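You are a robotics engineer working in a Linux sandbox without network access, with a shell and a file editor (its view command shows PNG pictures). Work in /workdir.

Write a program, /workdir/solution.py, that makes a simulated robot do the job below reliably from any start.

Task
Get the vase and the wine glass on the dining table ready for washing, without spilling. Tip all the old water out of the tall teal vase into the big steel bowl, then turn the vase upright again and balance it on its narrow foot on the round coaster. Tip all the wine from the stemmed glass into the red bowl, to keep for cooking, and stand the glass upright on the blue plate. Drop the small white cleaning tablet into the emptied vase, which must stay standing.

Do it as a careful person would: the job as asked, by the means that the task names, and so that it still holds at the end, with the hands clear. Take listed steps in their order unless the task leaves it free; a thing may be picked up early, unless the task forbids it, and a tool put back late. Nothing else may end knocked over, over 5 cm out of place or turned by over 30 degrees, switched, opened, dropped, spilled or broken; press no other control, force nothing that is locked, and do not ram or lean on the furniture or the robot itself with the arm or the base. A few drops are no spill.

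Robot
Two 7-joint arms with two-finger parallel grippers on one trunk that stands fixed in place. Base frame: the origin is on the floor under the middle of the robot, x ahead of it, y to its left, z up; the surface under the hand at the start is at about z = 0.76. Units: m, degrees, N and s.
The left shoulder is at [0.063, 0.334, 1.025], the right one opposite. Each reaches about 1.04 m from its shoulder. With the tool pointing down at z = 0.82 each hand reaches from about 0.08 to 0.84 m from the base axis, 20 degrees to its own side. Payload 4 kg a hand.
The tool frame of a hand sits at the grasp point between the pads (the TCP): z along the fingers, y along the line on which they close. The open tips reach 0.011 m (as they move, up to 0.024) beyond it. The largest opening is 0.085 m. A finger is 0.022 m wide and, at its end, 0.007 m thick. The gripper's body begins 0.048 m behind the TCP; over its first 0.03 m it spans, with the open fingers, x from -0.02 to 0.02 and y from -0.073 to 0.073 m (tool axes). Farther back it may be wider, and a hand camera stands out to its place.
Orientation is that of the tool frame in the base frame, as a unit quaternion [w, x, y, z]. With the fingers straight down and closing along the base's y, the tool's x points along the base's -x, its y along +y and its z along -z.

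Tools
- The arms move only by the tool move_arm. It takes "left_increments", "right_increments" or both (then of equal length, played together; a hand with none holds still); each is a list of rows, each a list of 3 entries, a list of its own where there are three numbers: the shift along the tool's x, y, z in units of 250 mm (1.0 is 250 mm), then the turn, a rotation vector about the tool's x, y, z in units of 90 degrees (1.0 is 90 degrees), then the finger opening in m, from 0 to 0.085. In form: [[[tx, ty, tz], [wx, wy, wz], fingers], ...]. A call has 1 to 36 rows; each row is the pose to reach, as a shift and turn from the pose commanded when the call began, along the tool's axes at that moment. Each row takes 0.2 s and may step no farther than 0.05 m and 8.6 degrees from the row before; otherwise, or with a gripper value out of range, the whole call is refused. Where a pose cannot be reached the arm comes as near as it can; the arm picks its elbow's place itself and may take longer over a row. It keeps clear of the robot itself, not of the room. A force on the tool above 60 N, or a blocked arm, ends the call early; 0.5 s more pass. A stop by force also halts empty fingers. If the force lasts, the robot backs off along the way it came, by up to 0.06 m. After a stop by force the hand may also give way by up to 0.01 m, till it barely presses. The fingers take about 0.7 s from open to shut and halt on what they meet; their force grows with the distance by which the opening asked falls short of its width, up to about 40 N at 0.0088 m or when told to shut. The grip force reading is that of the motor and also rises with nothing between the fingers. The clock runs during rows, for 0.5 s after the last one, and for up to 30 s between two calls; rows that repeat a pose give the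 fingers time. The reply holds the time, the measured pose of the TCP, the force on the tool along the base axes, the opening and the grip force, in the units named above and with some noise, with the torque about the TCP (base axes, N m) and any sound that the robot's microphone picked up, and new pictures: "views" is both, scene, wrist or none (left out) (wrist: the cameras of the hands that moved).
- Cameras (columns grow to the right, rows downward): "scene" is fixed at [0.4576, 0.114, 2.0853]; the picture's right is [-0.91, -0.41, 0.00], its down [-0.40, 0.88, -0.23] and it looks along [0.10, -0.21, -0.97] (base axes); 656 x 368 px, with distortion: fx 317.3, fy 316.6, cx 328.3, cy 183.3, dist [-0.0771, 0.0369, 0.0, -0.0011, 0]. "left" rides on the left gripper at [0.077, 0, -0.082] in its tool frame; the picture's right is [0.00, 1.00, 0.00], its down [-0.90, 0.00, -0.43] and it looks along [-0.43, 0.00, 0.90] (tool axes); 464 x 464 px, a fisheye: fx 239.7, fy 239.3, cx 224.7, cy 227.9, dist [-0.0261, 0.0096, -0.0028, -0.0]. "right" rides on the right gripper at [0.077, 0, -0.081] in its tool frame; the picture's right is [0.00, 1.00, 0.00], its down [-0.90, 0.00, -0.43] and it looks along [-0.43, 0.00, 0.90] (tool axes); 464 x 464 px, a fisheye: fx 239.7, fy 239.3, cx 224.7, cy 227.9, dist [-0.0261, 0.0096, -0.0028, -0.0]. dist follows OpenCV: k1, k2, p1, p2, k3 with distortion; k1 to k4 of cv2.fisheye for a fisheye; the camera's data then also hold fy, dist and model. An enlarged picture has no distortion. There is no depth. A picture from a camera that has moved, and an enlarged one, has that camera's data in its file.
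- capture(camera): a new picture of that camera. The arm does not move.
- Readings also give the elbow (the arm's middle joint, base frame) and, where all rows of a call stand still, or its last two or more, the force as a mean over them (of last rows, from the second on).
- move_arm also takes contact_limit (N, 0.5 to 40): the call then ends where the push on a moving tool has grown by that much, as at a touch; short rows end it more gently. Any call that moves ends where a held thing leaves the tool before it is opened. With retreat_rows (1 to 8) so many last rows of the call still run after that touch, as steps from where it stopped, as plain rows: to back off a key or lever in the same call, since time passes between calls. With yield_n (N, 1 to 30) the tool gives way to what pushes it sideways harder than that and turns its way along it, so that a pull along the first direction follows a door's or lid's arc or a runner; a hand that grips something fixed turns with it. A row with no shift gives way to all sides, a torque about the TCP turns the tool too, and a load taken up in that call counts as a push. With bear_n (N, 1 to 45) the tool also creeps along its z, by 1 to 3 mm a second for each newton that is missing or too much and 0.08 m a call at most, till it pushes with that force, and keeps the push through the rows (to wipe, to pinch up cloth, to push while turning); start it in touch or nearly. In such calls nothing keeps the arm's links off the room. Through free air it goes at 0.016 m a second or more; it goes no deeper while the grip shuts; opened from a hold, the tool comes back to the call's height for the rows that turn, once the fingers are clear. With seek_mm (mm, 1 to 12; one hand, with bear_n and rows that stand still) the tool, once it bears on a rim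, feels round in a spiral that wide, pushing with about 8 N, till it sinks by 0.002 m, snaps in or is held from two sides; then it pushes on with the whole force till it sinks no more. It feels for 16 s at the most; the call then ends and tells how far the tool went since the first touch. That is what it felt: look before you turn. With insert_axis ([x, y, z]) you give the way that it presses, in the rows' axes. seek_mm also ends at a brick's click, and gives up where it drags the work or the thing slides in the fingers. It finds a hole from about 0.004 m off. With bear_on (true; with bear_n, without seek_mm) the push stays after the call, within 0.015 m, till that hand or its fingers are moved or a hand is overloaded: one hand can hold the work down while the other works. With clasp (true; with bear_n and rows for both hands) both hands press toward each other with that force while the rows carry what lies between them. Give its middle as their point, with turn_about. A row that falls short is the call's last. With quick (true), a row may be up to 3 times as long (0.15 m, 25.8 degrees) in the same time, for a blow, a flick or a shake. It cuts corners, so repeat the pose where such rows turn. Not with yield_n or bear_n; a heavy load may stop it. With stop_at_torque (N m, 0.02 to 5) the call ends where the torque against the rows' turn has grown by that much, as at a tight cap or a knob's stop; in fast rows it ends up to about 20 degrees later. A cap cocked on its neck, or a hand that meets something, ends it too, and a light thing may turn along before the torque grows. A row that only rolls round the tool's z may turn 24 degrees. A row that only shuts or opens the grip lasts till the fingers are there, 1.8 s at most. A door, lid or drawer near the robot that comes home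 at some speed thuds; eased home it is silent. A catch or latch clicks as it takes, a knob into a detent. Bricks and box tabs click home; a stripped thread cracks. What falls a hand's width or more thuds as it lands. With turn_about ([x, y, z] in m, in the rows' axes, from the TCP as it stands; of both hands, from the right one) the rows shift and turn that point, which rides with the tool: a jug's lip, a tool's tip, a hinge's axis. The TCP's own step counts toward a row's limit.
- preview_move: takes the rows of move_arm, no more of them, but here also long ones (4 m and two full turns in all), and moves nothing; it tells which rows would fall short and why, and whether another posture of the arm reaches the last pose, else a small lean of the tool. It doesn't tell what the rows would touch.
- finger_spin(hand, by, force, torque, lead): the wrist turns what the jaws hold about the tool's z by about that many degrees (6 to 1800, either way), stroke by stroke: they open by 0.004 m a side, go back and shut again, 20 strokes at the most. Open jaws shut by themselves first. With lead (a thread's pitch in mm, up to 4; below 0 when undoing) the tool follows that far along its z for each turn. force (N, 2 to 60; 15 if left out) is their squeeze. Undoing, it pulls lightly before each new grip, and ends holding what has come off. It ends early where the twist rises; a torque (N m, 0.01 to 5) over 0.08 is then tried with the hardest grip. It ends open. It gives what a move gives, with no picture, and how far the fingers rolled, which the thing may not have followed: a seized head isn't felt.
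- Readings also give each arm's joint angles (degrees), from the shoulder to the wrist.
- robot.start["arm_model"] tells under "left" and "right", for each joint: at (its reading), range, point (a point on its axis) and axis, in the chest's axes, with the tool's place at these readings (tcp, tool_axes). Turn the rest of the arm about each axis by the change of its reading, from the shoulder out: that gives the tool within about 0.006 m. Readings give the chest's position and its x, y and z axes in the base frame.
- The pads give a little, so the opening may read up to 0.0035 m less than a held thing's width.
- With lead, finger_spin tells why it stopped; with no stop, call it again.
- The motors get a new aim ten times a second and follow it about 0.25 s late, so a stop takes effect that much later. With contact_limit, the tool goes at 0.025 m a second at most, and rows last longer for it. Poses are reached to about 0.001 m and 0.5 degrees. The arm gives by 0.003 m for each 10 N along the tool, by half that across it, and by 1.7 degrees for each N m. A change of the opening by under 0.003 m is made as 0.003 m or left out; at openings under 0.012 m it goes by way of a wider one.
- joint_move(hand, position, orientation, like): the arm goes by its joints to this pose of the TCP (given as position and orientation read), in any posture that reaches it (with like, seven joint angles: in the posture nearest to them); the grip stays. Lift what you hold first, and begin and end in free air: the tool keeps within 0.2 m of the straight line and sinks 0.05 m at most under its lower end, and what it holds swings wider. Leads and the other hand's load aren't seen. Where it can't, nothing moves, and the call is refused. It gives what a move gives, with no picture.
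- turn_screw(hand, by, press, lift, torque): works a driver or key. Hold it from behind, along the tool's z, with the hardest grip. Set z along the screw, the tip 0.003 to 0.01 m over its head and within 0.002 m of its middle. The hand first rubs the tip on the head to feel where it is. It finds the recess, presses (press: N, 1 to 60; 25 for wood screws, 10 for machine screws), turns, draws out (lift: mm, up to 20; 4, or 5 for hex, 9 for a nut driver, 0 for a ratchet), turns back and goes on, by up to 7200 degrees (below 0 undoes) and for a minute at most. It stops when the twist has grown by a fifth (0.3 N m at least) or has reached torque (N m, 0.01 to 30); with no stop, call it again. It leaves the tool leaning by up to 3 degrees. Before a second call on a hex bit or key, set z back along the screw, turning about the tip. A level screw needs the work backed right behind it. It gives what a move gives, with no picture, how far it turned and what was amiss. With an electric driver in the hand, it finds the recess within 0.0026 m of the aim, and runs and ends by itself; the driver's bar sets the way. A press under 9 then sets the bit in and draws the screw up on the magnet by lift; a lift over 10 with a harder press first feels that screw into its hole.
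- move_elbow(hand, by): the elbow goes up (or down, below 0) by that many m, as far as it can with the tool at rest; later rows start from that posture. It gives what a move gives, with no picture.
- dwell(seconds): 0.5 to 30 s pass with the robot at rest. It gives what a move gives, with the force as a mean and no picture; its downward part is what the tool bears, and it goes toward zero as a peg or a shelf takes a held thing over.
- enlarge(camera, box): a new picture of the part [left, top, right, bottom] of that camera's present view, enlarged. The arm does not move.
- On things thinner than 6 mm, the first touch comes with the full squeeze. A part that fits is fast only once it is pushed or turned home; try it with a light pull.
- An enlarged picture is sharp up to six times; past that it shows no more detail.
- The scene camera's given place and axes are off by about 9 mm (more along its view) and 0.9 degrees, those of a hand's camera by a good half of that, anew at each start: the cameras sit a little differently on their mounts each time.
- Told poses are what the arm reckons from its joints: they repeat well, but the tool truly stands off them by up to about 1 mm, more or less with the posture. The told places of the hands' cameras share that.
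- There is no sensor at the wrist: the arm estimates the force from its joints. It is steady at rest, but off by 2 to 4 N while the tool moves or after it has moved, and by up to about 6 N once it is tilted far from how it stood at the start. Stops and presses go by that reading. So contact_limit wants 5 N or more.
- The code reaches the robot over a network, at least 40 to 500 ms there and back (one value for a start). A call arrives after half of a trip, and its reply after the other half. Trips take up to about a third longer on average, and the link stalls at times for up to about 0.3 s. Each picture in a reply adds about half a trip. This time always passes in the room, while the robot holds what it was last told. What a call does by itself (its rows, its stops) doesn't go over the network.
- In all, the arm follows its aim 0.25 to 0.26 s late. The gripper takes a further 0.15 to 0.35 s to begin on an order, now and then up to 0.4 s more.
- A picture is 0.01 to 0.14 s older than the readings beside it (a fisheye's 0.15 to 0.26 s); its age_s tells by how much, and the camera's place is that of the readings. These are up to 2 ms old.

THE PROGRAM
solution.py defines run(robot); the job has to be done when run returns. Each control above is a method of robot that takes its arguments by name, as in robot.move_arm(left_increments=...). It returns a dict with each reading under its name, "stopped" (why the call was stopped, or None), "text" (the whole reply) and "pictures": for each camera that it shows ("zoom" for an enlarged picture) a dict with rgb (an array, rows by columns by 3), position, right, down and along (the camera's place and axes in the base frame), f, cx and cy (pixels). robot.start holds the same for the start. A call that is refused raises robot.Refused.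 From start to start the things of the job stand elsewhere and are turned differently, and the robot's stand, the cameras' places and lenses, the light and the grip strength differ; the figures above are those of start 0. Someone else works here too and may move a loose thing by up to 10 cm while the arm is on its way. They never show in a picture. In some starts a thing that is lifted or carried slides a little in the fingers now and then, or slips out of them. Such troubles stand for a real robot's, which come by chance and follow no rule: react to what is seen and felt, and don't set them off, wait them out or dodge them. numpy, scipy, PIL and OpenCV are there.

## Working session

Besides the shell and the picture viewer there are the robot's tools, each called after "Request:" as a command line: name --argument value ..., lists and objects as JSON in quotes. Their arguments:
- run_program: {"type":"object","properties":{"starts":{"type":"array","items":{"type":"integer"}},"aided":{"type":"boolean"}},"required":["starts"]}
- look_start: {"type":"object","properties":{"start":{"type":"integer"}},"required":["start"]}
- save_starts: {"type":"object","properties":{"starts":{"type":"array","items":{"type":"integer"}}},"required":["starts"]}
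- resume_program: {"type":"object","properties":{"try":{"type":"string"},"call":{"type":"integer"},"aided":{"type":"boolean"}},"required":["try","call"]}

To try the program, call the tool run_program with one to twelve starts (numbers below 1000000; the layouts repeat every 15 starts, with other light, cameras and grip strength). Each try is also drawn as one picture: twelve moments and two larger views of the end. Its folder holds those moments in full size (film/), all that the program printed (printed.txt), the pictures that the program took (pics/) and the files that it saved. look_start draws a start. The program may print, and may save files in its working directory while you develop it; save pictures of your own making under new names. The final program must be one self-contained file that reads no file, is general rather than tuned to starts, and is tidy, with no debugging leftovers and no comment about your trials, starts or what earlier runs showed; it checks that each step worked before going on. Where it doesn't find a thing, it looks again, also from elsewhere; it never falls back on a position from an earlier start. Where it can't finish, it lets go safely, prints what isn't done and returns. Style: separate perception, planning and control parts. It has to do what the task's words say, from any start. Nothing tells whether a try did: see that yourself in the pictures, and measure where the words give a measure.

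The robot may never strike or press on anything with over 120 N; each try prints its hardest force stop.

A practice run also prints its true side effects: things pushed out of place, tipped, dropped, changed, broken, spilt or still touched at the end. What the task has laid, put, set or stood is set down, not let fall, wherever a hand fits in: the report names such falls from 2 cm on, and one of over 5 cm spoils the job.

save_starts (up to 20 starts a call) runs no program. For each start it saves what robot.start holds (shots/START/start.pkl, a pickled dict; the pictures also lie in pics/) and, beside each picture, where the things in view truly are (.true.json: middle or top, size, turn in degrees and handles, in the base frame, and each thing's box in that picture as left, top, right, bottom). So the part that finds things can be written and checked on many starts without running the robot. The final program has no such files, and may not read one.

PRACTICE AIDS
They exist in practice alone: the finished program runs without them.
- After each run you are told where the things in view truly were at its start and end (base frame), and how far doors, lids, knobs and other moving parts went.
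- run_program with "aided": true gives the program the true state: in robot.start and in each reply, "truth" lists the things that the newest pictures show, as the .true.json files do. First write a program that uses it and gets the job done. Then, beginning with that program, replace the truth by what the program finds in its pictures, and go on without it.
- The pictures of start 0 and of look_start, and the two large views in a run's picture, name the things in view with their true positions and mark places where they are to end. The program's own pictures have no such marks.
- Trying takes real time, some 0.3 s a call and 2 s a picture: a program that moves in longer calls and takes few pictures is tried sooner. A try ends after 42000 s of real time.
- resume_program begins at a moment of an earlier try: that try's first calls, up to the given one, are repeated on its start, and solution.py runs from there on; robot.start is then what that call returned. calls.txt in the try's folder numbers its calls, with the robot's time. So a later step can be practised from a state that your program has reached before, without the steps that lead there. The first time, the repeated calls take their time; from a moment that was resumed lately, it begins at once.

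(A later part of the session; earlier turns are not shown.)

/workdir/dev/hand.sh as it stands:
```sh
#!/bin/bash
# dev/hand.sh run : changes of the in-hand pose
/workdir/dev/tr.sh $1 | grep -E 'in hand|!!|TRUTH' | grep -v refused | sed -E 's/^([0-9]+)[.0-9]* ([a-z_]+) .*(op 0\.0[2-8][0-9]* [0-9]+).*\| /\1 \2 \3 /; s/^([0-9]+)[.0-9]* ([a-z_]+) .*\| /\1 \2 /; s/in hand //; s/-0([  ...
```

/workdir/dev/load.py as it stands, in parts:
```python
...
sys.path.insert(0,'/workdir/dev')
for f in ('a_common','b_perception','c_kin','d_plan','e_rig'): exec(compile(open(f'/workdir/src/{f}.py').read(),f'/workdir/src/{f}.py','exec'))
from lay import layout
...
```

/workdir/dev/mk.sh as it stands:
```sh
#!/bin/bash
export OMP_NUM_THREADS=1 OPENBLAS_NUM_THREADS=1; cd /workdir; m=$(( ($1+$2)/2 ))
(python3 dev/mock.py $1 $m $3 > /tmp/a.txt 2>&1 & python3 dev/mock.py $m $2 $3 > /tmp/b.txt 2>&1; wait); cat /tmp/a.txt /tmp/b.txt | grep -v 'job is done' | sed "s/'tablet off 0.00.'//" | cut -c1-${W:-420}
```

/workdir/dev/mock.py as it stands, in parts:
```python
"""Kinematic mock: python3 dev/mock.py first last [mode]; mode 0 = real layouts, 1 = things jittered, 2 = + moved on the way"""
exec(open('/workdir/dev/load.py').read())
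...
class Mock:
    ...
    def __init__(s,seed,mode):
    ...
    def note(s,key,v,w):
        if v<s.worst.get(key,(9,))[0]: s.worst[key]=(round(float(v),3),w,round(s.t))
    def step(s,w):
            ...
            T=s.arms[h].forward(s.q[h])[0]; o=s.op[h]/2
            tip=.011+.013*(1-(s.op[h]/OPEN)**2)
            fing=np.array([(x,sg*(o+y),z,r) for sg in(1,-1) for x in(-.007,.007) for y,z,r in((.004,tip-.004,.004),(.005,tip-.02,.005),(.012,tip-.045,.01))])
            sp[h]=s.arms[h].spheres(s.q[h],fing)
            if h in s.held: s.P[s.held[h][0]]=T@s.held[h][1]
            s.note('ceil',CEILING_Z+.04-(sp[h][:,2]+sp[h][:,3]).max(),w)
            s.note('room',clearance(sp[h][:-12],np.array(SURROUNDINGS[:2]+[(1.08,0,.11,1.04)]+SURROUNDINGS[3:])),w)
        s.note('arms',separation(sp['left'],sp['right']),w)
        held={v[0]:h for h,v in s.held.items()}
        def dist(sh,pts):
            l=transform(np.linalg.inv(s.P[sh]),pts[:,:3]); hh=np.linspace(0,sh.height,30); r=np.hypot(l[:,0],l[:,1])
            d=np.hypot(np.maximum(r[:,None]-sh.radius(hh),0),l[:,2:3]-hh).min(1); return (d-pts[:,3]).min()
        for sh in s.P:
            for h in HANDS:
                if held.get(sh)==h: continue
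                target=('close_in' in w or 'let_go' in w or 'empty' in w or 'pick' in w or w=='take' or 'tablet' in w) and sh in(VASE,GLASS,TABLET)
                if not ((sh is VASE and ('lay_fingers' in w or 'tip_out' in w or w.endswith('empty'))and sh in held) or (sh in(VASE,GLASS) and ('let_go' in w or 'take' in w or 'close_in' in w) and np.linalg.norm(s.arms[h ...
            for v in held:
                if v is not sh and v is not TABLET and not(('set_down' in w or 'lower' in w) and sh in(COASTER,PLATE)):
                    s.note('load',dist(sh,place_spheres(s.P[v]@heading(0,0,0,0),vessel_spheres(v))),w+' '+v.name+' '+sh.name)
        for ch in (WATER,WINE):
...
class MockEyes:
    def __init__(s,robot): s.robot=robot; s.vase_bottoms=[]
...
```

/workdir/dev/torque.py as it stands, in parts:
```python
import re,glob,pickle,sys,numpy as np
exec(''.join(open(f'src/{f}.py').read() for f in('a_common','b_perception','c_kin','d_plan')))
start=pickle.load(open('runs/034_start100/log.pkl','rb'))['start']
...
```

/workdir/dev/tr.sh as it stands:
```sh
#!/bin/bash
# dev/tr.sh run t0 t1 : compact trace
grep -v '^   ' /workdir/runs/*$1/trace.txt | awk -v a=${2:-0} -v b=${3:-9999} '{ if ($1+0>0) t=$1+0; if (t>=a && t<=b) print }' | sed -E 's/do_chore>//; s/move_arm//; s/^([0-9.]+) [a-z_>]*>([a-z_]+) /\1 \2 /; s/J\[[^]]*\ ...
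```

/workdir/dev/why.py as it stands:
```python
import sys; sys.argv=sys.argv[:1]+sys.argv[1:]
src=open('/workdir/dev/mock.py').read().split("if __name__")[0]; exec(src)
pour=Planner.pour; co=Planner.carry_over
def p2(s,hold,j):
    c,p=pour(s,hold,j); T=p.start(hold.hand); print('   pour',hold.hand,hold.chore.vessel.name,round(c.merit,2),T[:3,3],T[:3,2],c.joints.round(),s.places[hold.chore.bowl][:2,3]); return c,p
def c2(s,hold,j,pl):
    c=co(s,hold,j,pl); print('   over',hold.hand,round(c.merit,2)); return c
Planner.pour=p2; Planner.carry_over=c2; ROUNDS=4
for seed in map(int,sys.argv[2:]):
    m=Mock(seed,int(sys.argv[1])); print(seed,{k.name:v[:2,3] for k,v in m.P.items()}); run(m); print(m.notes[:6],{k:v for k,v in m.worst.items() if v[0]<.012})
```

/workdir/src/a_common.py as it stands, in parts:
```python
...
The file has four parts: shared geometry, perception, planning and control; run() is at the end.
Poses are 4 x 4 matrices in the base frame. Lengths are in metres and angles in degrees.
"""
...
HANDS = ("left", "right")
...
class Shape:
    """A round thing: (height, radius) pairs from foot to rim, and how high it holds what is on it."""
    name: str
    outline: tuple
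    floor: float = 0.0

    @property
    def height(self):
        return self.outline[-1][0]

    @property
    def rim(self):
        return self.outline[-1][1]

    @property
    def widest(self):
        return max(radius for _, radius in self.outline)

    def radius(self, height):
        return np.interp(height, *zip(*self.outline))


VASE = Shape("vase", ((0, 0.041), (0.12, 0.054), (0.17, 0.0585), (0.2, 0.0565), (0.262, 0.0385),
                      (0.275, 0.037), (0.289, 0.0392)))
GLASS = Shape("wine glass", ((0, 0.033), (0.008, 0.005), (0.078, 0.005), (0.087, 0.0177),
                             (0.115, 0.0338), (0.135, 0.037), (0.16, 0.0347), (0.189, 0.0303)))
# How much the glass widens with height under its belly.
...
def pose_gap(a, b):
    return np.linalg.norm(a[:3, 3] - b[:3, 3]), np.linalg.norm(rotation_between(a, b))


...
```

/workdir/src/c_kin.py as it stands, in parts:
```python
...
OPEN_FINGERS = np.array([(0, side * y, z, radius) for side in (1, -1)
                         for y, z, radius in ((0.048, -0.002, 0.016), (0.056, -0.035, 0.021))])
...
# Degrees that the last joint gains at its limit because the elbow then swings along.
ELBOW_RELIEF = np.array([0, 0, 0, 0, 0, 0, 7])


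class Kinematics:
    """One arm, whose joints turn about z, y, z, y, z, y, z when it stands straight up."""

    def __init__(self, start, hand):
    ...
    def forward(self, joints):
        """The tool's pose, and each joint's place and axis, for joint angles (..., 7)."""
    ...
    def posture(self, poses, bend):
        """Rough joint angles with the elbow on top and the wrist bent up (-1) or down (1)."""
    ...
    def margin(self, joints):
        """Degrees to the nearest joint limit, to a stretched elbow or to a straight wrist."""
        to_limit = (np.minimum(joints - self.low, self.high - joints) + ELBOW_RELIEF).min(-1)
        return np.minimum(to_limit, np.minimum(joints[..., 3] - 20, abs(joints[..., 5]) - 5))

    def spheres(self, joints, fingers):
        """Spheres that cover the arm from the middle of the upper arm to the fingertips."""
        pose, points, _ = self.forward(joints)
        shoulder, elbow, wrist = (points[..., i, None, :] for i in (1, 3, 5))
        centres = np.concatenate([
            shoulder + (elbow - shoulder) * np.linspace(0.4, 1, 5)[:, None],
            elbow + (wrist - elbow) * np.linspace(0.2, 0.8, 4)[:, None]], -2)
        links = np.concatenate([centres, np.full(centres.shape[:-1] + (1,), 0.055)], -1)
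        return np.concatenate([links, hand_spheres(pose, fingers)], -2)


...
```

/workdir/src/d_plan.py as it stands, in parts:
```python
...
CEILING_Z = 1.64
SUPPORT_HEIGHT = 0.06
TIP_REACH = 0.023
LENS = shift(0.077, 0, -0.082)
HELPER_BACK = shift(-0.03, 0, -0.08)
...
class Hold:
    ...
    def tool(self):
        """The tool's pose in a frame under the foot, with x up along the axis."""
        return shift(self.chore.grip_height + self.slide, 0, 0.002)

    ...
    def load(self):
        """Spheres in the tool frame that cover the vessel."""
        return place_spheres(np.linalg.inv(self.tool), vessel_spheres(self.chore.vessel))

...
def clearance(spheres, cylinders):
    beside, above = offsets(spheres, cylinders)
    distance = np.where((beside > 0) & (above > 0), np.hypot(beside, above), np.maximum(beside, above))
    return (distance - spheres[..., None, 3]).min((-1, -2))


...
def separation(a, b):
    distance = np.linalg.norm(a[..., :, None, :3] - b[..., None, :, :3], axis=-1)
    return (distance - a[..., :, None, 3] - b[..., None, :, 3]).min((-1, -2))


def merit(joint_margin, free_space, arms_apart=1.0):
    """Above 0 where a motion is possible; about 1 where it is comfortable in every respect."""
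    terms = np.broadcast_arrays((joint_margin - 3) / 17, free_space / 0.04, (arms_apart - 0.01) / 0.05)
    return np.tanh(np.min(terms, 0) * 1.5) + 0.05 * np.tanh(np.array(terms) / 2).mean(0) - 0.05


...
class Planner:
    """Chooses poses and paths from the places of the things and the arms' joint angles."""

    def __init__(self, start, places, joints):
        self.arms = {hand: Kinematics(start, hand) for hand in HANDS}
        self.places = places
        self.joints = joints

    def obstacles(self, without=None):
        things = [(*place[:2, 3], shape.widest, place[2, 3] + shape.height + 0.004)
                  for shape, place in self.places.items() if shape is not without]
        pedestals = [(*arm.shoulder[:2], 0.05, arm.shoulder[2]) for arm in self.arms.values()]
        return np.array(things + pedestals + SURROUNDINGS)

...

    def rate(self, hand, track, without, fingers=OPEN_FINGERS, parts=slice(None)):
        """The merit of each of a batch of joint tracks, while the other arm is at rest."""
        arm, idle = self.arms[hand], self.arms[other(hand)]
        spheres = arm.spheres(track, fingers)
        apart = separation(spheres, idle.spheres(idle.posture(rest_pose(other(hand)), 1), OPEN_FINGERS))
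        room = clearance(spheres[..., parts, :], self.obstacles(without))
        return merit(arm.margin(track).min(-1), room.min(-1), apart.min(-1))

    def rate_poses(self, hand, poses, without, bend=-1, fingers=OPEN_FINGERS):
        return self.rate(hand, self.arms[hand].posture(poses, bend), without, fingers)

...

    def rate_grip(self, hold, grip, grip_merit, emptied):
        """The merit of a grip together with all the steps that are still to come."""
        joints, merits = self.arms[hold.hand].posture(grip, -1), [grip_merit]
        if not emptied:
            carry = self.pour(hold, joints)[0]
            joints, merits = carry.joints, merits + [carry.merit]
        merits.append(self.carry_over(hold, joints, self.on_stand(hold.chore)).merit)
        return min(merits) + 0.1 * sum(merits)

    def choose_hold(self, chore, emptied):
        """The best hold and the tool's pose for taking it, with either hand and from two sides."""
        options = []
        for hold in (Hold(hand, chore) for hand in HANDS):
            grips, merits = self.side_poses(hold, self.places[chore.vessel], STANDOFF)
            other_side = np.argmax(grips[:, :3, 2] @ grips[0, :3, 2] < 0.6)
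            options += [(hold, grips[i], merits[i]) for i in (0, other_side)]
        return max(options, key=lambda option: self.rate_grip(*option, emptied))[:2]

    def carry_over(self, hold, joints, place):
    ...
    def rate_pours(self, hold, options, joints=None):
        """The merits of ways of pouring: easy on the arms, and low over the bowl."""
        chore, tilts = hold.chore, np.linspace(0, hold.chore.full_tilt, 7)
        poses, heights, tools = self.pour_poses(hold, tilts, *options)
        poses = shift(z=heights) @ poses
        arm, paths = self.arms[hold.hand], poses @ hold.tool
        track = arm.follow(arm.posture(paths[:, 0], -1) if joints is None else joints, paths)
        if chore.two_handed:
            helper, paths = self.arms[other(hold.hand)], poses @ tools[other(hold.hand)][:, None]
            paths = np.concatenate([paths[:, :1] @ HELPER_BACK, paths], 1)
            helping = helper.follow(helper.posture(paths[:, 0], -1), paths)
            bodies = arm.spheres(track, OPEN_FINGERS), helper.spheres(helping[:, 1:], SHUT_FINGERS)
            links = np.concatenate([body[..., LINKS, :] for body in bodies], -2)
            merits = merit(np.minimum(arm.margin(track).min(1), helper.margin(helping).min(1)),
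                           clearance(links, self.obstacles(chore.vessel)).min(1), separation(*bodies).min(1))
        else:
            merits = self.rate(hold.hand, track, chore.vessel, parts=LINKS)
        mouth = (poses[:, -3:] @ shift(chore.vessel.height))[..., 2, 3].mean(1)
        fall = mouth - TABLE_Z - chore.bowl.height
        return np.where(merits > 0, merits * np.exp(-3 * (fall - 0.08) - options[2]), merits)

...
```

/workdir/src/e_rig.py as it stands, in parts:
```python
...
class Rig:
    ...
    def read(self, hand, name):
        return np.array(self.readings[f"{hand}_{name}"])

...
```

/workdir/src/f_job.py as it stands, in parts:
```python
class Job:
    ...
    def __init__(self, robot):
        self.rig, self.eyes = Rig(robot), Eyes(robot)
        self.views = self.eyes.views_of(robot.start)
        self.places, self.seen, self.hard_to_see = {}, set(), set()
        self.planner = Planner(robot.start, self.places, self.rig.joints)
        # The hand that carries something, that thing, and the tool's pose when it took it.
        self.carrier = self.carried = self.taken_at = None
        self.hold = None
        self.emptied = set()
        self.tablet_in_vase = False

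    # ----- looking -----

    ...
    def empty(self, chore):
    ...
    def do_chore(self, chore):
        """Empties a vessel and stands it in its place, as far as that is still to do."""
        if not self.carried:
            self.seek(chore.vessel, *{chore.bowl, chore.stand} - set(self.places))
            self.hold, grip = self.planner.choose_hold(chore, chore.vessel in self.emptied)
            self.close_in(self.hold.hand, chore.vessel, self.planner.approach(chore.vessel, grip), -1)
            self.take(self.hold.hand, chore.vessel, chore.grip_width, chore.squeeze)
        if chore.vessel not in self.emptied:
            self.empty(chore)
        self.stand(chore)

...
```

```bash
cd /workdir && python3 - <<'E'
def sub(f,*pairs):
    p=f'src/{f}.py' if '/' not in f else f; s=open(p).read()
    for a,b in pairs:
        assert s.count(a)==1,(f,a,s.count(a)); s=s.replace(a,b)
    open(p,'w').write(s)
sub('a_common',
('''    """A round thing: (height, radius) pairs from foot to rim, and how high it holds what is on it."""
''','''    """A round thing.

    outline has (height, radius) pairs from foot to rim, floor is how high the thing holds what is
    stood on it, and weight is that of a vessel when empty.
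    """
'''),
("    floor: float = 0.0\n","    floor: float = 0.0\n    weight: float = 0.0\n"),
("(0.275, 0.037), (0.289, 0.0392)))","(0.275, 0.037), (0.289, 0.0392)), weight=9.5)"),
("(0.16, 0.0347), (0.189, 0.0303)))","(0.16, 0.0347), (0.189, 0.0303)), weight=1.5)\nLIQUID_WEIGHT = 2.0"),
("Lengths are in metres and angles in degrees.","The units are metres, degrees and newtons."))
sub('c_kin',
('''ELBOW_RELIEF = np.array([0, 0, 0, 0, 0, 0, 7])
''','''ELBOW_RELIEF = np.array([0, 0, 0, 0, 0, 0, 7])
# An arm's own weight, shared out to its elbow, its wrist and its tool.
ARM_WEIGHTS = (19.4, 19.1, 10.2)
# The torque up to which a shoulder can still raise its arm.
SHOULDER_TORQUE = 35.2
'''),
('''    def spheres(self, joints, fingers):''','''    def spare_torque(self, joints, load):
        """What the shoulder has left while the hand bears a load."""
        pose, points, axes = self.forward(joints)
        outwards, tcp = np.cross(axes[..., 1, :], (0, 0, 1)), pose[..., :3, 3]
        weights = zip((*ARM_WEIGHTS, load), (points[..., 3, :], points[..., 5, :], tcp, tcp))
        return SHOULDER_TORQUE - abs(sum(weight * ((point - self.shoulder) * outwards).sum(-1)
                                         for weight, point in weights))

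    def spheres(self, joints, fingers):'''))
sub('d_plan',
("SUPPORT_HEIGHT = 0.06\n","SUPPORT_HEIGHT = 0.06\nSUPPORT_SHARE = 0.65\n"),
("def merit(joint_margin, free_space, arms_apart=1.0):","def merit(joint_margin, free_space, arms_apart, spare_torque=np.inf):"),
("    terms = np.broadcast_arrays((joint_margin - 3) / 17, free_space / 0.04, (arms_apart - 0.01) / 0.05)\n",
 "    terms = np.broadcast_arrays((joint_margin - 3) / 17, free_space / 0.04, (arms_apart - 0.01) / 0.05,\n                                spare_torque / 2)\n"),
('''    def __init__(self, start, places, joints):
        self.arms = {hand: Kinematics(start, hand) for hand in HANDS}
        self.places = places
        self.joints = joints
''','''    def __init__(self, start, places, emptied, joints):
        self.arms = {hand: Kinematics(start, hand) for hand in HANDS}
        self.places, self.emptied, self.joints = places, emptied, joints
        self.grips_tried = {hand: [] for hand in HANDS}

    def weight(self, shape):
        if shape not in (VASE, GLASS):
            return 0.0
        return shape.weight + (0 if shape in self.emptied else LIQUID_WEIGHT)
'''),
("def rate(self, hand, track, without, fingers","def rate(self, hand, track, held, fingers"),
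('''self.obstacles(without))
        return merit(arm.margin(track).min(-1), room.min(-1), apart.min(-1))''',
'''self.obstacles(held))
        spare = arm.spare_torque(track, self.weight(held))
        return merit(arm.margin(track).min(-1), room.min(-1), apart.min(-1), spare.min(-1))'''),
('''def rate_poses(self, hand, poses, without, bend=-1, fingers=OPEN_FINGERS):
        return self.rate(hand, self.arms[hand].posture(poses, bend), without, fingers)''',
'''def rate_poses(self, hand, poses, held, bend=-1, fingers=OPEN_FINGERS):
        return self.rate(hand, self.arms[hand].posture(poses, bend), held, fingers)'''),
('''    def rate_grip(self, hold, grip, grip_merit, emptied):
        """The merit of a grip together with all the steps that are still to come."""''',
'''    def rate_grip(self, hold, grip, grip_merit):
        """The merit of a grip with all the steps that are to follow; less if it has been tried already."""'''),
("        if not emptied:\n","        if hold.chore.vessel not in self.emptied:\n"),
('''        return min(merits) + 0.1 * sum(merits)
''','''        repeats = sum(np.less(pose_gap(grip, tried), (0.05, 45)).all() for tried in self.grips_tried[hold.hand])
        overall = min(merits) + 0.1 * sum(merits)
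        return min(overall, overall * 0.7 ** repeats)
'''),
("def choose_hold(self, chore, emptied):","def choose_hold(self, chore):"),
('''        return max(options, key=lambda option: self.rate_grip(*option, emptied))[:2]
''','''        hold, grip, _ = max(options, key=lambda option: self.rate_grip(*option))
        self.grips_tried[hold.hand].append(grip)
        return hold, grip
'''),
('''            merits = merit(np.minimum(arm.margin(track).min(1), helper.margin(helping).min(1)),
                           clearance(links, self.obstacles(chore.vessel)).min(1), separation(*bodies).min(1))
''','''            weight, share = self.weight(chore.vessel), SUPPORT_SHARE * np.sin(np.radians(tilts)) ** 2
            spare = arm.spare_torque(track, (1 - share) * weight), helper.spare_torque(helping[:, 1:], share * weight)
            merits = merit(np.minimum(arm.margin(track).min(1), helper.margin(helping).min(1)),
                           clearance(links, self.obstacles(chore.vessel)).min(1), separation(*bodies).min(1),
                           np.min(spare, (0, 2)))
'''))
sub('f_job',
('''        self.planner = Planner(robot.start, self.places, self.rig.joints)
''','''        self.emptied = set()
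        self.tablet_in_vase = False
        self.planner = Planner(robot.start, self.places, self.emptied, self.rig.joints)
'''),
('''        self.hold = None
        self.emptied = set()
        self.tablet_in_vase = False
''','''        self.hold = None
'''),
("choose_hold(chore, chore.vessel in self.emptied)","choose_hold(chore)"))
sub('dev/mock.py',
("        held={v[0]:h for h,v in s.held.items()}\n","""        held={v[0]:h for h,v in s.held.items()}
        if VASE in held:
            W=9.5 if 'vase' in s.falls and max(s.falls['vase'])[0]>100 else 11.5; sh_=.65*(1-s.P[VASE][2,2]**2)
            for h in HANDS: s.note('torque',(s.arms[h].spare_torque(s.q[h],W*(1-sh_ if h==held[VASE] else sh_))+.7)/100,w+' '+h)
"""))
sub('dev/why.py',("Planner.pour=p2;","rg=Planner.rate_grip\ndef r2(s,h,g,m):\n    r=rg(s,h,g,m); print(' GRIP',h.hand,h.chore.vessel.name,round(m,2),round(r,2)); return r\nPlanner.rate_grip=r2; Planner.pour=p2;"))
E
cat > dev/sub.py <<'E'
def sub(f,*pairs):
    p=f'/workdir/src/{f}.py' if '/' not in f else f; s=open(p).read()
    for a,b in pairs:
        assert s.count(a)==1,(f,a,s.count(a)); s=s.replace(a,b)
    open(p,'w').write(s)
E
dev/mk.sh 0 15 0; python3 dev/why.py 0 10 9 14 11 | grep -v "wine glass"
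```

```text
0 t 391 calls 104 pics 107 cpu 10 vase tilt 120 h 0.11/0.09/0.08 off 0.052 wine tilt 125 h 0.11/0.09/0.07 off 0.021 {} []
1 t 359 calls 99 pics 107 cpu 10 vase tilt 120 h 0.10/0.09/0.08 off 0.052 wine tilt 125 h 0.11/0.09/0.07 off 0.021 {} []
2 t 386 calls 103 pics 107 cpu 10 vase tilt 120 h 0.10/0.09/0.08 off 0.053 wine tilt 125 h 0.11/0.09/0.07 off 0.021 {} []
3 t 361 calls 100 pics 107 cpu 9 vase tilt 120 h 0.10/0.09/0.08 off 0.052 wine tilt 125 h 0.11/0.09/0.07 off 0.021 {} []
4 t 389 calls 103 pics 107 cpu 10 vase tilt 120 h 0.10/0.09/0.08 off 0.052 wine tilt 125 h 0.11/0.09/0.07 off 0.021 {} []
5 t 377 calls 102 pics 107 cpu 9 vase tilt 120 h 0.10/0.09/0.08 off 0.073 wine tilt 125 h 0.11/0.09/0.07 off 0.021 {} []
6 t 422 calls 106 pics 107 cpu 10 vase tilt 120 h 0.10/0.09/0.08 off 0.073 wine tilt 125 h 0.11/0.09/0.07 off 0.021 {} []
7 t 378 calls 102 pics 107 cpu 10 vase tilt 120 h 0.10/0.09/0.08 off 0.073 wine tilt 125 h 0.11/0.09/0.07 off 0.021 {} []
8 t 387 calls 101 pics 107 cpu 10 vase tilt 120 h 0.10/0.09/0.08 off 0.052 wine tilt 125 h 0.11/0.09/0.07 off 0.021 {} []
9 t 380 calls 101 pics 107 cpu 10 vase tilt 120 h 0.26/0.21/0.15 off 0.071 wine tilt 125 h 0.11/0.09/0.07 off 0.021 {} []
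10 t 378 calls 102 pics 107 cpu 10 vase tilt 120 h 0.25/0.20/0.14 off 0.071 wine tilt 125 h 0.11/0.09/0.07 off 0.021 {} []
11 t 419 calls 107 pics 107 cpu 10 vase tilt 120 h 0.10/0.09/0.08 off 0.073 wine tilt 125 h 0.11/0.09/0.07 off 0.021 {} []
12 t 380 calls 102 pics 107 cpu 9 vase tilt 120 h 0.20/0.15/0.09 off 0.052 wine tilt 125 h 0.12/0.09/0.07 off 0.021 {} []
13 t 390 calls 104 pics 107 cpu 9 vase tilt 120 h 0.09/0.09/0.08 off 0.071 wine tilt 125 h 0.11/0.09/0.07 off 0.021 {} []
14 t 372 calls 101 pics 107 cpu 9 vase tilt 120 h 0.10/0.09/0.08 off 0.073 wine tilt 125 h 0.11/0.09/0.07 off 0.021 {} []
   pour left vase 0.23 [ 0.478 -0.123  1.263] [ 0.174 -0.985  0.   ] [  8.  18. -18. 104.  74. -58. -52.] [ 0.805 -0.063]
   over left 1.01
 GRIP left vase 0.97 0.45
   pour left vase 0.21 [ 0.478 -0.123  1.263] [ 0.174 -0.985  0.   ] [ -3.  21. -34. 103.  76. -52. -50.] [ 0.805 -0.063]
   over left 1.02
 GRIP left vase 0.97 0.43
   pour right vase 0.39 [0.494 0.052 1.074] [0.342 0.94  0.   ] [ 14.  35.  -2. 126.  56. -78. -15.] [ 0.805 -0.063]
   over right 0.9
 GRIP right vase 0.23 0.38
   pour right vase -1.02 [0.512 0.046 1.13 ] [0.342 0.94  0.   ] [   1.  118.   16. -121.  120.  -79.  171.] [ 0.805 -0.063]
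   over right -1.0
 GRIP right vase -1.0 -1.32
   pour left vase 0.23 [ 0.478 -0.123  1.263] [ 0.174 -0.985  0.   ] [  5.  19. -22. 103.  75. -56. -52.] [ 0.805 -0.063]
   over left 1.01
   over left -1.01
   over left -0.3
   over right 0.76
   over right 0.82
   over right 0.82
The job is done.
['tablet off 0.002'] {}
   pour left vase 0.43 [ 0.41  -0.133  1.264] [ 0.174 -0.985  0.   ] [ 12.  11. -18. 113.  67. -56. -48.] [ 0.737 -0.073]
   over left 1.0
 GRIP left vase 0.98 0.67
   pour left vase 0.43 [ 0.41  -0.133  1.264] [ 0.174 -0.985  0.   ] [-15.  17. -54. 112.  69. -45. -42.] [ 0.737 -0.073]
   over left 1.02
 GRIP left vase 0.98 0.67
   pour right vase 0.68 [ 0.429 -0.017  1.074] [0.174 0.985 0.   ] [  0.  33.  -1. 131.  79. -86. -15.] [ 0.737 -0.073]
   over right 0.92
 GRIP right vase 0.41 0.61
   pour right vase -1.02 [ 0.429 -0.017  1.13 ] [0.174 0.985 0.   ] [ -10.  117.   14. -128.   99.  -79.  168.] [ 0.737 -0.073]
   over right -1.02
 GRIP right vase -1.0 -1.32
   pour left vase 0.43 [ 0.41  -0.133  1.264] [ 0.174 -0.985  0.   ] [ -9.  15. -45. 112.  68. -49. -44.] [ 0.737 -0.073]
   over left 1.02
   over left 0.79
   over left 0.8
   over right 0.8
   over right 0.59
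   over right 0.82
The job is done.
['tablet off 0.002'] {}
   pour left vase 0.26 [ 0.439 -0.162  1.264] [ 0.174 -0.985  0.   ] [-12.  25. -57. 106.  69. -37. -39.] [ 0.747 -0.106]
   over left 1.02
 GRIP left vase 0.97 0.49
   pour left vase 0.27 [ 0.439 -0.162  1.264] [ 0.174 -0.985  0.   ] [ 15.  16. -18. 107.  67. -52. -48.] [ 0.747 -0.106]
   over left 1.02
 GRIP left vase 0.97 0.49
   pour right vase 0.67 [ 0.42  -0.046  1.13 ] [0.174 0.985 0.   ] [ -7.  23.  -4. 130.  85. -86. -26.] [ 0.747 -0.106]
   over right 0.91
 GRIP right vase 0.96 0.92
   pour right vase 0.62 [ 0.42  -0.046  1.13 ] [0.174 0.985 0.   ] [  1.  23.   6. 130.  84. -90. -27.] [ 0.747 -0.106]
   over right 0.95
 GRIP right vase 0.34 0.53
   pour right vase 0.67 [ 0.42  -0.046  1.13 ] [0.174 0.985 0.   ] [ -7.  23.  -4. 130.  85. -86. -26.] [ 0.747 -0.106]
   over right 0.91
   over left -0.32
   over left -0.58
   over right 0.81
   over right 0.55
   over right 0.82
The job is done.
['tablet off 0.002'] {}
   pour left vase 0.36 [ 0.47  -0.087  1.244] [ 0.174 -0.985  0.   ] [ 12.  17.  -7. 109.  74. -66. -50.] [ 0.797 -0.027]
   over left 0.69
 GRIP left vase 0.93 0.56
   pour left vase 0.37 [ 0.47  -0.087  1.244] [ 0.174 -0.985  0.   ] [  1.  18. -20. 109.  75. -62. -49.] [ 0.797 -0.027]
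   over left 0.61
 GRIP left vase 0.9 0.56
   pour right vase 0.38 [0.47  0.033 1.13 ] [0.174 0.985 0.   ] [  7.  28.  -3. 120.  74. -79. -30.] [ 0.797 -0.027]
   over right 1.01
 GRIP right vase 0.9 0.6
   pour right vase 0.37 [0.47  0.033 1.074] [0.174 0.985 0.   ] [  9.  36.   0. 123.  72. -83. -21.] [ 0.797 -0.027]
   over right 1.01
 GRIP right vase 0.81 0.59
   pour right vase 0.37 [0.47  0.033 1.13 ] [0.174 0.985 0.   ] [ 10.  28.   1. 120.  74. -80. -31.] [ 0.797 -0.027]
   over right 1.01
   over left -0.29
   over left -0.41
   over right 0.83
   over right 0.82
   over right 0.82
The job is done.
['tablet off 0.008'] {}
```

```bash
cd /workdir; dev/build.sh src/f_job.py dev/log.py dev/notruth.py
```

```text
(no output)
```

Request:
run_program --starts '[100,25,54,41]' --aided true

```text
start 100: the program ran to its end; ended at 352 s after 204 calls; force stops 0; side effects: none; picture: runs/038_start100/film.png
truly, at the start (base frame, m): tall vase middle [0.649, 0.267, 0.905], turned 19.0 degrees; steel mixing bowl middle [0.805, -0.063, 0.822], turned 92.0 degrees; coaster middle [0.416, -0.062, 0.763], turned -146.0 degrees; wine glass middle [0.625, -0.216, 0.855], turned -177.0 degrees; popcorn bowl middle [0.826, -0.413, 0.806], turned 94.0 degrees; waffle plate middle [0.517, -0.423, 0.773], turned 123.0 degrees; dishwasher tablet middle [0.465, 0.221, 0.768], turned -119.0 degrees
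truly, at the end (base frame, m): tall vase middle [0.413, -0.058, 0.912], turned -30.0 degrees; steel mixing bowl middle [0.805, -0.063, 0.822], turned 92.0 degrees; coaster middle [0.416, -0.062, 0.763], turned -146.0 degrees; wine glass middle [0.514, -0.42, 0.86], turned 174.0 degrees; popcorn bowl middle [0.826, -0.413, 0.806], turned 94.0 degrees; waffle plate middle [0.517, -0.423, 0.773], turned 123.0 degrees
tablet seen to land True 1.01
The job is done.

start 25: the program ran to its end; ended at 394 s after 204 calls; force stops 0; side effects: none; picture: runs/038_start25/film.png
truly, at the start (base frame, m): tall vase middle [0.649, 0.267, 0.905], turned 19.0 degrees; steel mixing bowl middle [0.805, -0.063, 0.822], turned 92.0 degrees; coaster middle [0.416, -0.062, 0.763], turned -146.0 degrees; wine glass middle [0.625, -0.216, 0.855], turned -177.0 degrees; popcorn bowl middle [0.826, -0.413, 0.806], turned 94.0 degrees; waffle plate middle [0.517, -0.423, 0.773], turned 123.0 degrees; dishwasher tablet middle [0.465, 0.221, 0.768], turned -119.0 degrees
truly, at the end (base frame, m): tall vase middle [0.416, -0.064, 0.912], turned -30.0 degrees; steel mixing bowl middle [0.805, -0.063, 0.822], turned 92.0 degrees; coaster middle [0.416, -0.062, 0.763], turned -146.0 degrees; wine glass middle [0.519, -0.422, 0.86], turned 173.0 degrees; popcorn bowl middle [0.826, -0.413, 0.806], turned 94.0 degrees; waffle plate middle [0.517, -0.423, 0.773], turned 123.0 degrees
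tablet seen to land True 0.68
The job is done.

start 54: the program ran to its end; ended at 387 s after 204 calls; force stops 0; side effects: none; picture: runs/038_start54/film.png
truly, at the start (base frame, m): tall vase middle [0.682, 0.224, 0.905], turned 26.0 degrees; steel mixing bowl middle [0.737, -0.073, 0.822], turned 89.0 degrees; coaster middle [0.399, -0.022, 0.763], turned 16.0 degrees; wine glass middle [0.481, -0.225, 0.855], turned 47.0 degrees; popcorn bowl middle [0.738, -0.34, 0.806], turned -5.0 degrees; waffle plate middle [0.401, -0.471, 0.773], turned -7.0 degrees; dishwasher tablet middle [0.452, 0.256, 0.768], turned 47.0 degrees
truly, at the end (base frame, m): tall vase middle [0.398, -0.023, 0.912], turned -114.0 degrees; steel mixing bowl middle [0.737, -0.073, 0.822], turned 89.0 degrees; coaster middle [0.399, -0.022, 0.763], turned 16.0 degrees; wine glass middle [0.401, -0.469, 0.86], turned 16.0 degrees; popcorn bowl middle [0.738, -0.34, 0.806], turned -5.0 degrees; waffle plate middle [0.401, -0.471, 0.773], turned -7.0 degrees
tablet seen to land True 0.79
The job is done.

start 41: the program ran to its end; ended at 395 s after 229 calls; force stops 0; side effects: none; picture: runs/038_start41/film.png
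truly, at the start (base frame, m): tall vase middle [0.451, 0.038, 0.905], turned 125.0 degrees; steel mixing bowl middle [0.797, -0.027, 0.822], turned 86.0 degrees; coaster middle [0.672, -0.252, 0.763], turned 100.0 degrees; wine glass middle [0.467, -0.264, 0.855], turned 168.0 degrees; popcorn bowl middle [0.725, -0.495, 0.806], turned 94.0 degrees; waffle plate middle [0.432, -0.516, 0.773], turned -104.0 degrees; dishwasher tablet middle [0.817, 0.236, 0.768], turned 177.0 degrees
truly, at the end (base frame, m): tall vase middle [0.673, -0.249, 0.912], turned 95.0 degrees; steel mixing bowl middle [0.797, -0.027, 0.822], turned 86.0 degrees; coaster middle [0.672, -0.252, 0.763], turned 100.0 degrees; wine glass middle [0.434, -0.514, 0.86], turned 123.0 degrees; popcorn bowl middle [0.725, -0.495, 0.806], turned 94.0 degrees; waffle plate middle [0.432, -0.516, 0.773], turned -104.0 degrees
tablet seen to land True 0.73
The job is done.
```

View /workdir/runs/038_start25/film.png

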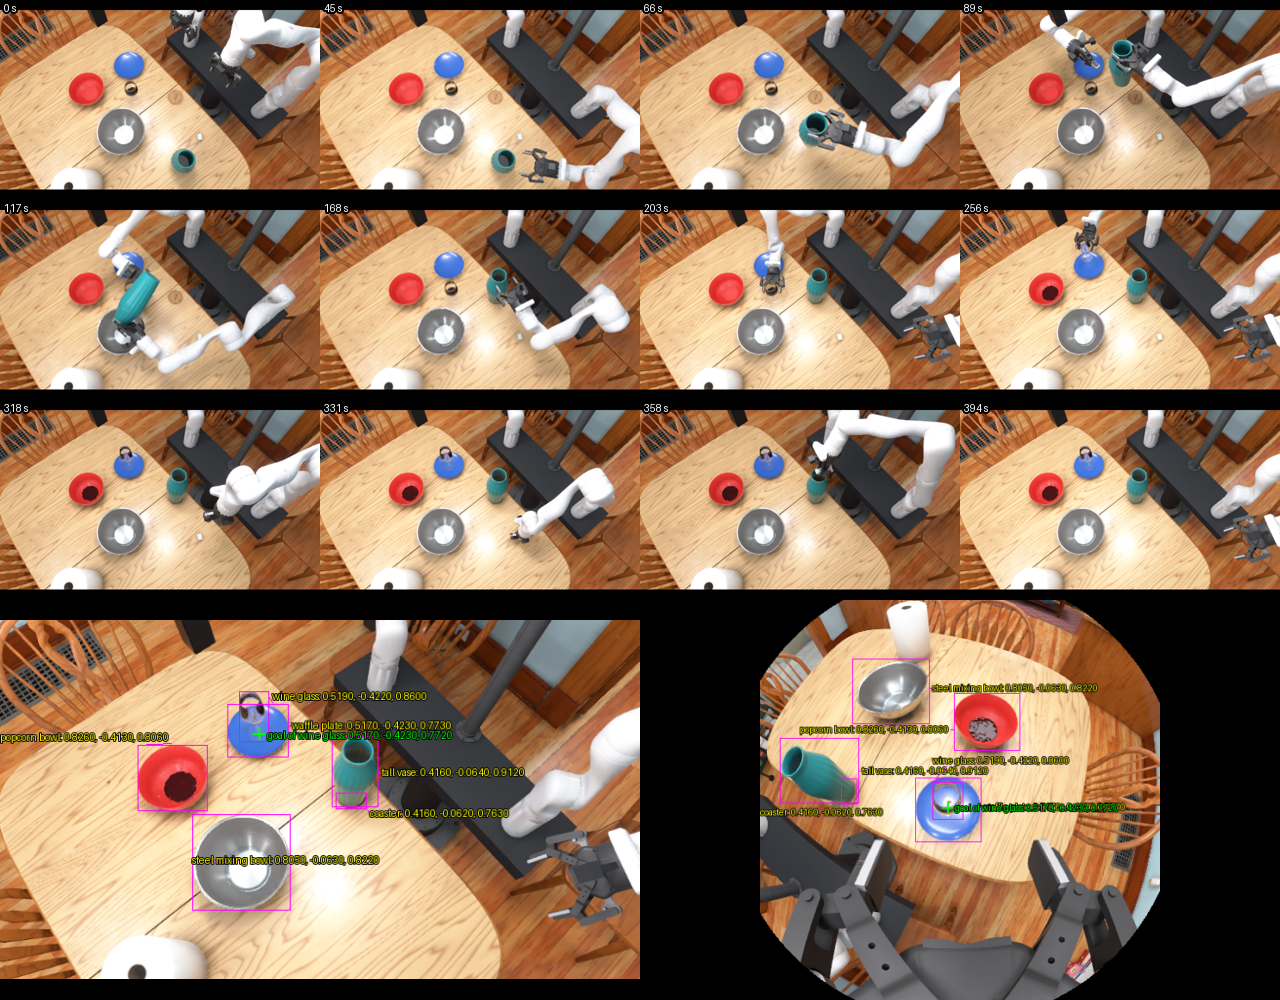

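```bash
cd /workdir; for r in 100 25 54 41; do echo == $r; dev/hand.sh 038_start$r | grep -v "left the\|asked" | awk 'NR%3==1' | head -20; done; ls runs/038_start25/film
```

```text
== 100
51 take op 0.078 27 tilt 0 [-128 0 -3.]
67 tip_out_with_help tilt 0 [-129 0 -3.]
85 tip_out_with_help tilt 0 [-129 0 -2.]
94 tip_out op 0.078 27 tilt 50 [-128 0 -1.]
137 carry op 0.078 28 tilt 1 [-128 0 -4.]
146 set_down op 0.078 27 tilt 1 [-128 0 -4.]
193 carry op 0.0737 27 tilt 0 [-19 0 -1.]
208 tip_out op 0.0737 27 tilt 125 [-19 -1 0.]
227 carry op 0.0733 27 tilt 0 [-18 0 -1.]
298 take op 0.0254 15 tilt 0 [1 0 18.]
305 reach op 0.0254 15 tilt 0 [0 0 18.]
321 close_in op 0.0254 15 tilt 15 [0 1 19.]
== 25
57 take op 0.0779 26 tilt 0 [-129 -1 -2.]
70 carry op 0.0779 25 tilt 0 [-129 -1 -2.]
98 lay_fingers_on tilt 0 [-128 -1 -2.]
111 tip_out op 0.0779 25 tilt 86 [-129 0 -2.]
122 drain tilt 120 [-129 0 -1.]
144 park op 0.0851 0 tilt 1 [-129 0 -3.]
162 set_down op 0.0779 25 tilt 0 [-129 0 -4.]
217 carry op 0.0736 25 tilt 1 [-19 -1 0.]
254 carry op 0.0736 25 tilt 1 [-19 -1 1.]
265 set_down op 0.0733 24 tilt 0 [-18 -1 1.]
344 reach op 0.0252 15 tilt 0 [1 0 18.]
361 close_in op 0.0252 15 tilt 15 [0 0 18.]
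== 54
55 take op 0.0789 43 tilt 0 [-129 0 -1.]
70 carry op 0.0789 43 tilt 1 [-128 -2 0.]
93 reach tilt 0 [-129 -1 -1.]
99 lay_fingers_on tilt 0 [-129 -1 -1.]
112 tip_out op 0.0789 44 tilt 85 [-129 0 -1.]
151 carry op 0.0789 44 tilt 0 [-129 0 -1.]
160 lower op 0.0789 43 tilt 0 [-129 -1 -2.]
210 take op 0.0735 43 tilt 0 [-19 0 -1.]
234 tip_out op 0.0735 42 tilt 125 [-19 0 0.]
255 carry op 0.0735 42 tilt 0 [-19 0 -1.]
333 take op 0.0252 25 tilt 0 [2 1 19.]
344 travel op 0.0252 24 tilt 15 [2 0 19.]
== 41
53 take op 0.0766 44 tilt 0 [-129 -1 -3.]
77 travel tilt 1 [-129 0 -4.]
92 lay_fingers_on tilt 1 [-129 0 -3.]
106 tip_out op 0.0769 44 tilt 120 [-131 1 -7.]
124 reach tilt 1 [-130 0 -7.]
141 carry op 0.0766 45 tilt 1 [-130 -1 -7.]
152 lower op 0.0766 44 tilt 1 [-130 -1 -7.]
221 take op 0.0709 44 tilt 0 [-19 0 -3.]
235 carry op 0.0709 44 tilt 0 [-18 0 -2.]
270 carry op 0.068 43 tilt 1 [-16 -1 -2.]
348 take op 0.0251 25 tilt 0 [1 0 22.]
359 travel op 0.0248 25 tilt 39 [0 0 23.]
366 close_in op 0.0248 25 tilt 39 [0 0 24.]
00_0s.png
01_45s.png
02_66s.png
03_89s.png
04_117s.png
05_168s.png
06_203s.png
07_256s.png
08_318s.png
09_331s.png
10_358s.png
11_394s.png
```

```bash
cd /workdir; timeout 570 dev/mk.sh 0 90 2 | sed -E "s/calls [0-9]+ pics [0-9]+ cpu [0-9]+//; s/wine tilt 125 h 0.1[0-2].0.09.0.07 off 0.021//; s/'moved [^']*',? ?//g"
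```

```text
(no output)
```

```bash
cd /workdir && sleep 60; pgrep -f mock.py; cat /tmp/a.txt /tmp/b.txt | grep -v 'job is done' | grep -v "has been moved" | sed "s/'tablet off 0.00.'//" | sed -E "s/calls [0-9]+ pics [0-9]+ cpu [0-9]+//; s/wine tilt 125 h 0.1[0-2].0.09.0.07 off 0.021//; s/'moved [^']*',? ?//g; s/vase tilt 120//" | cut -c1-300
```

```text
0 t 392   h 0.13/0.12/0.10 off 0.052  {} []
1 t 404   h 0.25/0.20/0.13 off 0.071  {} []
2 t 382   h 0.10/0.09/0.08 off 0.073  {} []
3 t 362   h 0.10/0.09/0.08 off 0.052  {} []
4 t 392   h 0.09/0.09/0.08 off 0.071  {} []
5 t 395   h 0.11/0.09/0.08 off 0.053  {} []
6 t 436   h 0.10/0.09/0.08 off 0.052  {} []
7 t 383   h 0.10/0.09/0.08 off 0.053  {} []
8 t 379   h 0.09/0.09/0.08 off 0.071  {} []
9 t 396   h 0.25/0.19/0.12 off 0.072  {} []
10 t 426   h 0.13/0.09/0.08 off 0.074  {} []
11 t 420   h 0.09/0.09/0.08 off 0.071  {} []
12 t 404   h 0.11/0.09/0.08 off 0.052  {} []
13 t 400   h 0.25/0.20/0.14 off 0.071  {} []
14 t 375   h 0.10/0.09/0.08 off 0.052  {} []
15 t 399   h 0.09/0.09/0.08 off 0.071  {} []
16 t 436   h 0.10/0.09/0.08 off 0.052  {} []
17 t 395   h 0.10/0.09/0.08 off 0.053  {} []
18 t 387   h 0.10/0.09/0.08 off 0.052  {} []
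19 t 395   h 0.09/0.09/0.08 off 0.071  {} []
20 t 411   h 0.12/0.12/0.11 off 0.071  {} []
21 t 389   h 0.10/0.09/0.08 off 0.052  {} []
22 t 397   h 0.10/0.09/0.08 off 0.073  {} []
23 t 370   h 0.10/0.09/0.08 off 0.052  {} []
24 t 417   h 0.12/0.11/0.09 off 0.052  {} []
25 t 393   h 0.10/0.09/0.08 off 0.053  {} []
26 t 394   h 0.09/0.09/0.08 off 0.071  {} []
27 t 382   h 0.11/0.09/0.08 off 0.072 wine tilt 125 h 0.13/0.10/0.07 off 0.021 {} []
28 t 377   h 0.10/0.09/0.08 off 0.052  {} []
29 t 398   h 0.26/0.20/0.15 off 0.052  {} []
30 t 398   h 0.12/0.11/0.09 off 0.052  {} []
31 t 413   h 0.14/0.10/0.08 off 0.052  {} []
32 t 453   h 0.15/0.11/0.08 off 0.052  {} []
33 t 398   h 0.10/0.09/0.08 off 0.053  {} []
34 t 406   h 0.11/0.09/0.08 off 0.072  {} []
35 t 412   h 0.12/0.10/0.08 off 0.071  {'arms': (0.011, 'close_in>travel', 49)} []
36 t 394   h 0.13/0.12/0.12 off 0.052  {} []
37 t 382   h 0.10/0.09/0.08 off 0.073  {} []
38 t 393   h 0.09/0.09/0.08 off 0.071  {} []
39 t 452   h 0.11/0.09/0.08 off 0.072  {} []
40 t 398   h 0.09/0.09/0.08 off 0.071  {} []
41 t 386   h 0.10/0.09/0.08 off 0.052  {} []
42 t 401   h 0.10/0.09/0.08 off 0.053  {} []
43 t 403   h 0.10/0.09/0.08 off 0.052  {} []
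44 t 413   h 0.09/0.09/0.08 off 0.071  {} []
45 t 414   h 0.10/0.09/0.08 off 0.052  {} []
46 t 405   h 0.10/0.09/0.08 off 0.052  {} []
47 t 390   h 0.10/0.09/0.08 off 0.052  {} []
48 t 385   h 0.09/0.09/0.08 off 0.071  {} []
49 t 407   h 0.22/0.17/0.13 off 0.072 wine tilt 125 h 0.16/0.12/0.07 off 0.036 {} []
50 t 393  vase tilt 117 h 0.26/0.21/0.14 off 0.071 wine tilt 125 h 0.15/0.11/0.07 off 0.021 {} ['SHORT left empty>tip_out_with_help>tip_out [   3.   77.  -11.   38.   93.  -71. -182.]', ]
51 t 406   h 0.09/0.09/0.08 off 0.071  {'thing': (-0.001, 'do_tablet>pick_tablet>take left steel bowl', 357)} []
52 t 399   h 0.09/0.09/0.08 off 0.071  {} []
53 t 394   h 0.14/0.10/0.08 off 0.071  {} []
54 t 390   h 0.10/0.09/0.08 off 0.053  {} []
55 t 395   h 0.12/0.11/0.09 off 0.052  {} []
56 t 367   h 0.10/0.09/0.08 off 0.053  {} []
57 t 399   h 0.09/0.09/0.08 off 0.071  {} []
58 t 380   h 0.10/0.09/0.08 off 0.052  {} []
59 t 420   h 0.12/0.10/0.08 off 0.071  {} []
60 t 436   h 0.24/0.19/0.13 off 0.071  {} []
61 t 391   h 0.10/0.09/0.08 off 0.052  {} []
62 t 386   h 0.10/0.09/0.08 off 0.053  {} []
63 t 402   h 0.09/0.09/0.08 off 0.071  {} []
64 t 393   h 0.12/0.10/0.09 off 0.071  {} []
65 t 425   h 0.09/0.09/0.08 off 0.071  {} []
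66 t 491   h 0.10/0.09/0.08 off 0.052 wine tilt 125 h 0.12/0.10/0.07 off 0.021 {} []
67 t 376   h 0.10/0.09/0.08 off 0.053  {} []
68 t 401   h 0.10/0.09/0.08 off 0.052  {} []
69 t 400   h 0.22/0.17/0.12 off 0.071  {} []
A step did not work: the right arm cannot take the vase there
70 t 428   h 0.24/0.19/0.13 off 0.071  {} []
71 t 419   h 0.10/0.09/0.08 off 0.052  {} []
72 t 440   h 0.16/0.11/0.08 off 0.052  {'arms': (-0.003, 'close_in>travel', 218), 'thing': (0.011, 'close_in left vase', 236)} []
73 t 390   h 0.09/0.09/0.08 off 0.071  {} []
74 t 388   h 0.11/0.09/0.08 off 0.053  {} []
75 t 407   h 0.12/0.11/0.09 off 0.052  {} []
76 t 413   h 0.10/0.09/0.08 off 0.073  {} []
77 t 418   h 0.09/0.09/0.08 off 0.071  {} []
78 t 390   h 0.10/0.09/0.08 off 0.052  {} []
A step did not work: the left hand fell short by 0.064 m and 0 degrees
79 t 475  vase tilt 115 h 0.09/0.09/0.08 off 0.071  {'room': (-0.072, 'empty>tip_out_with_help>travel>reach', 83), 'thing': (-0.006, 'empty>tip_out_with_help>travel>reach left tablet', 83)} ['SHORT right empty>tip_out_with_help>tip_out [  -5.   77.    1.   36.   83.  -77. -183.]', 'SHORT left empty>
80 t 378   h 0.12/0.11/0.09 off 0.071 wine tilt 125 h 0.13/0.11/0.07 off 0.021 {} []
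81 t 404   h 0.10/0.09/0.08 off 0.073  {} []
82 t 419   h 0.10/0.09/0.08 off 0.073  {'load': (0.009, 'empty>carry wine glass vase', 237)} []
83 t 364   h 0.10/0.09/0.08 off 0.052  {} []
A step did not work: the left arm cannot take the vase there
A step did not work: the left hand fell short by 0.041 m and 10 degrees
A step did not work: the left hand fell short by 0.041 m and 10 degrees
A step did not work: the left hand fell short by 0.041 m and 10 degrees
A step did not work: the left hand fell short by 0.041 m and 10 degrees
A step did not work: the left hand fell short by 0.041 m and 10 degrees
A step did not work: the left hand fell short by 0.041 m and 10 degrees
A step did not work: the left hand fell short by 0.041 m and 10 degrees
A step did not work: the left hand fell short by 0.041 m and 10 degrees
A step did not work: the left hand fell short by 0.041 m and 10 degrees
A step did not work: the left hand fell short by 0.041 m and 10 degrees
A step did not work: the left hand fell short by 0.041 m and 10 degrees
A step did not work: the left hand fell short by 0.041 m and 10 degrees
A step did not work: the left hand fell short by 0.041 m and 10 degrees
A step did not work: the left hand fell short by 0.041 m and 10 degrees
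Not done: tipping the vase out into the steel bowl
Not done: standing the vase on the coaster
Not done: tipping the wine glass out into the red bowl
Not done: standing the wine glass on the blue plate
Not done: dropping the tablet into the vase
84 t 1715  {'torque': (0.009, 'empty>tip_out_with_help>tip_out left', 1666)} ['SHORT left empty>tip_out_with_help>tip_out [  14.   74.   -5.   10.   96.  -85. -141.]', 'SHORT left empty>tip_out_with_help>tip_out [  14.   73.   -4.   10.   94.  -85. -141.]', 'SHORT left empty>tip_out_with_help>tip_ou
85 t 394   h 0.10/0.09/0.08 off 0.073  {} []
```

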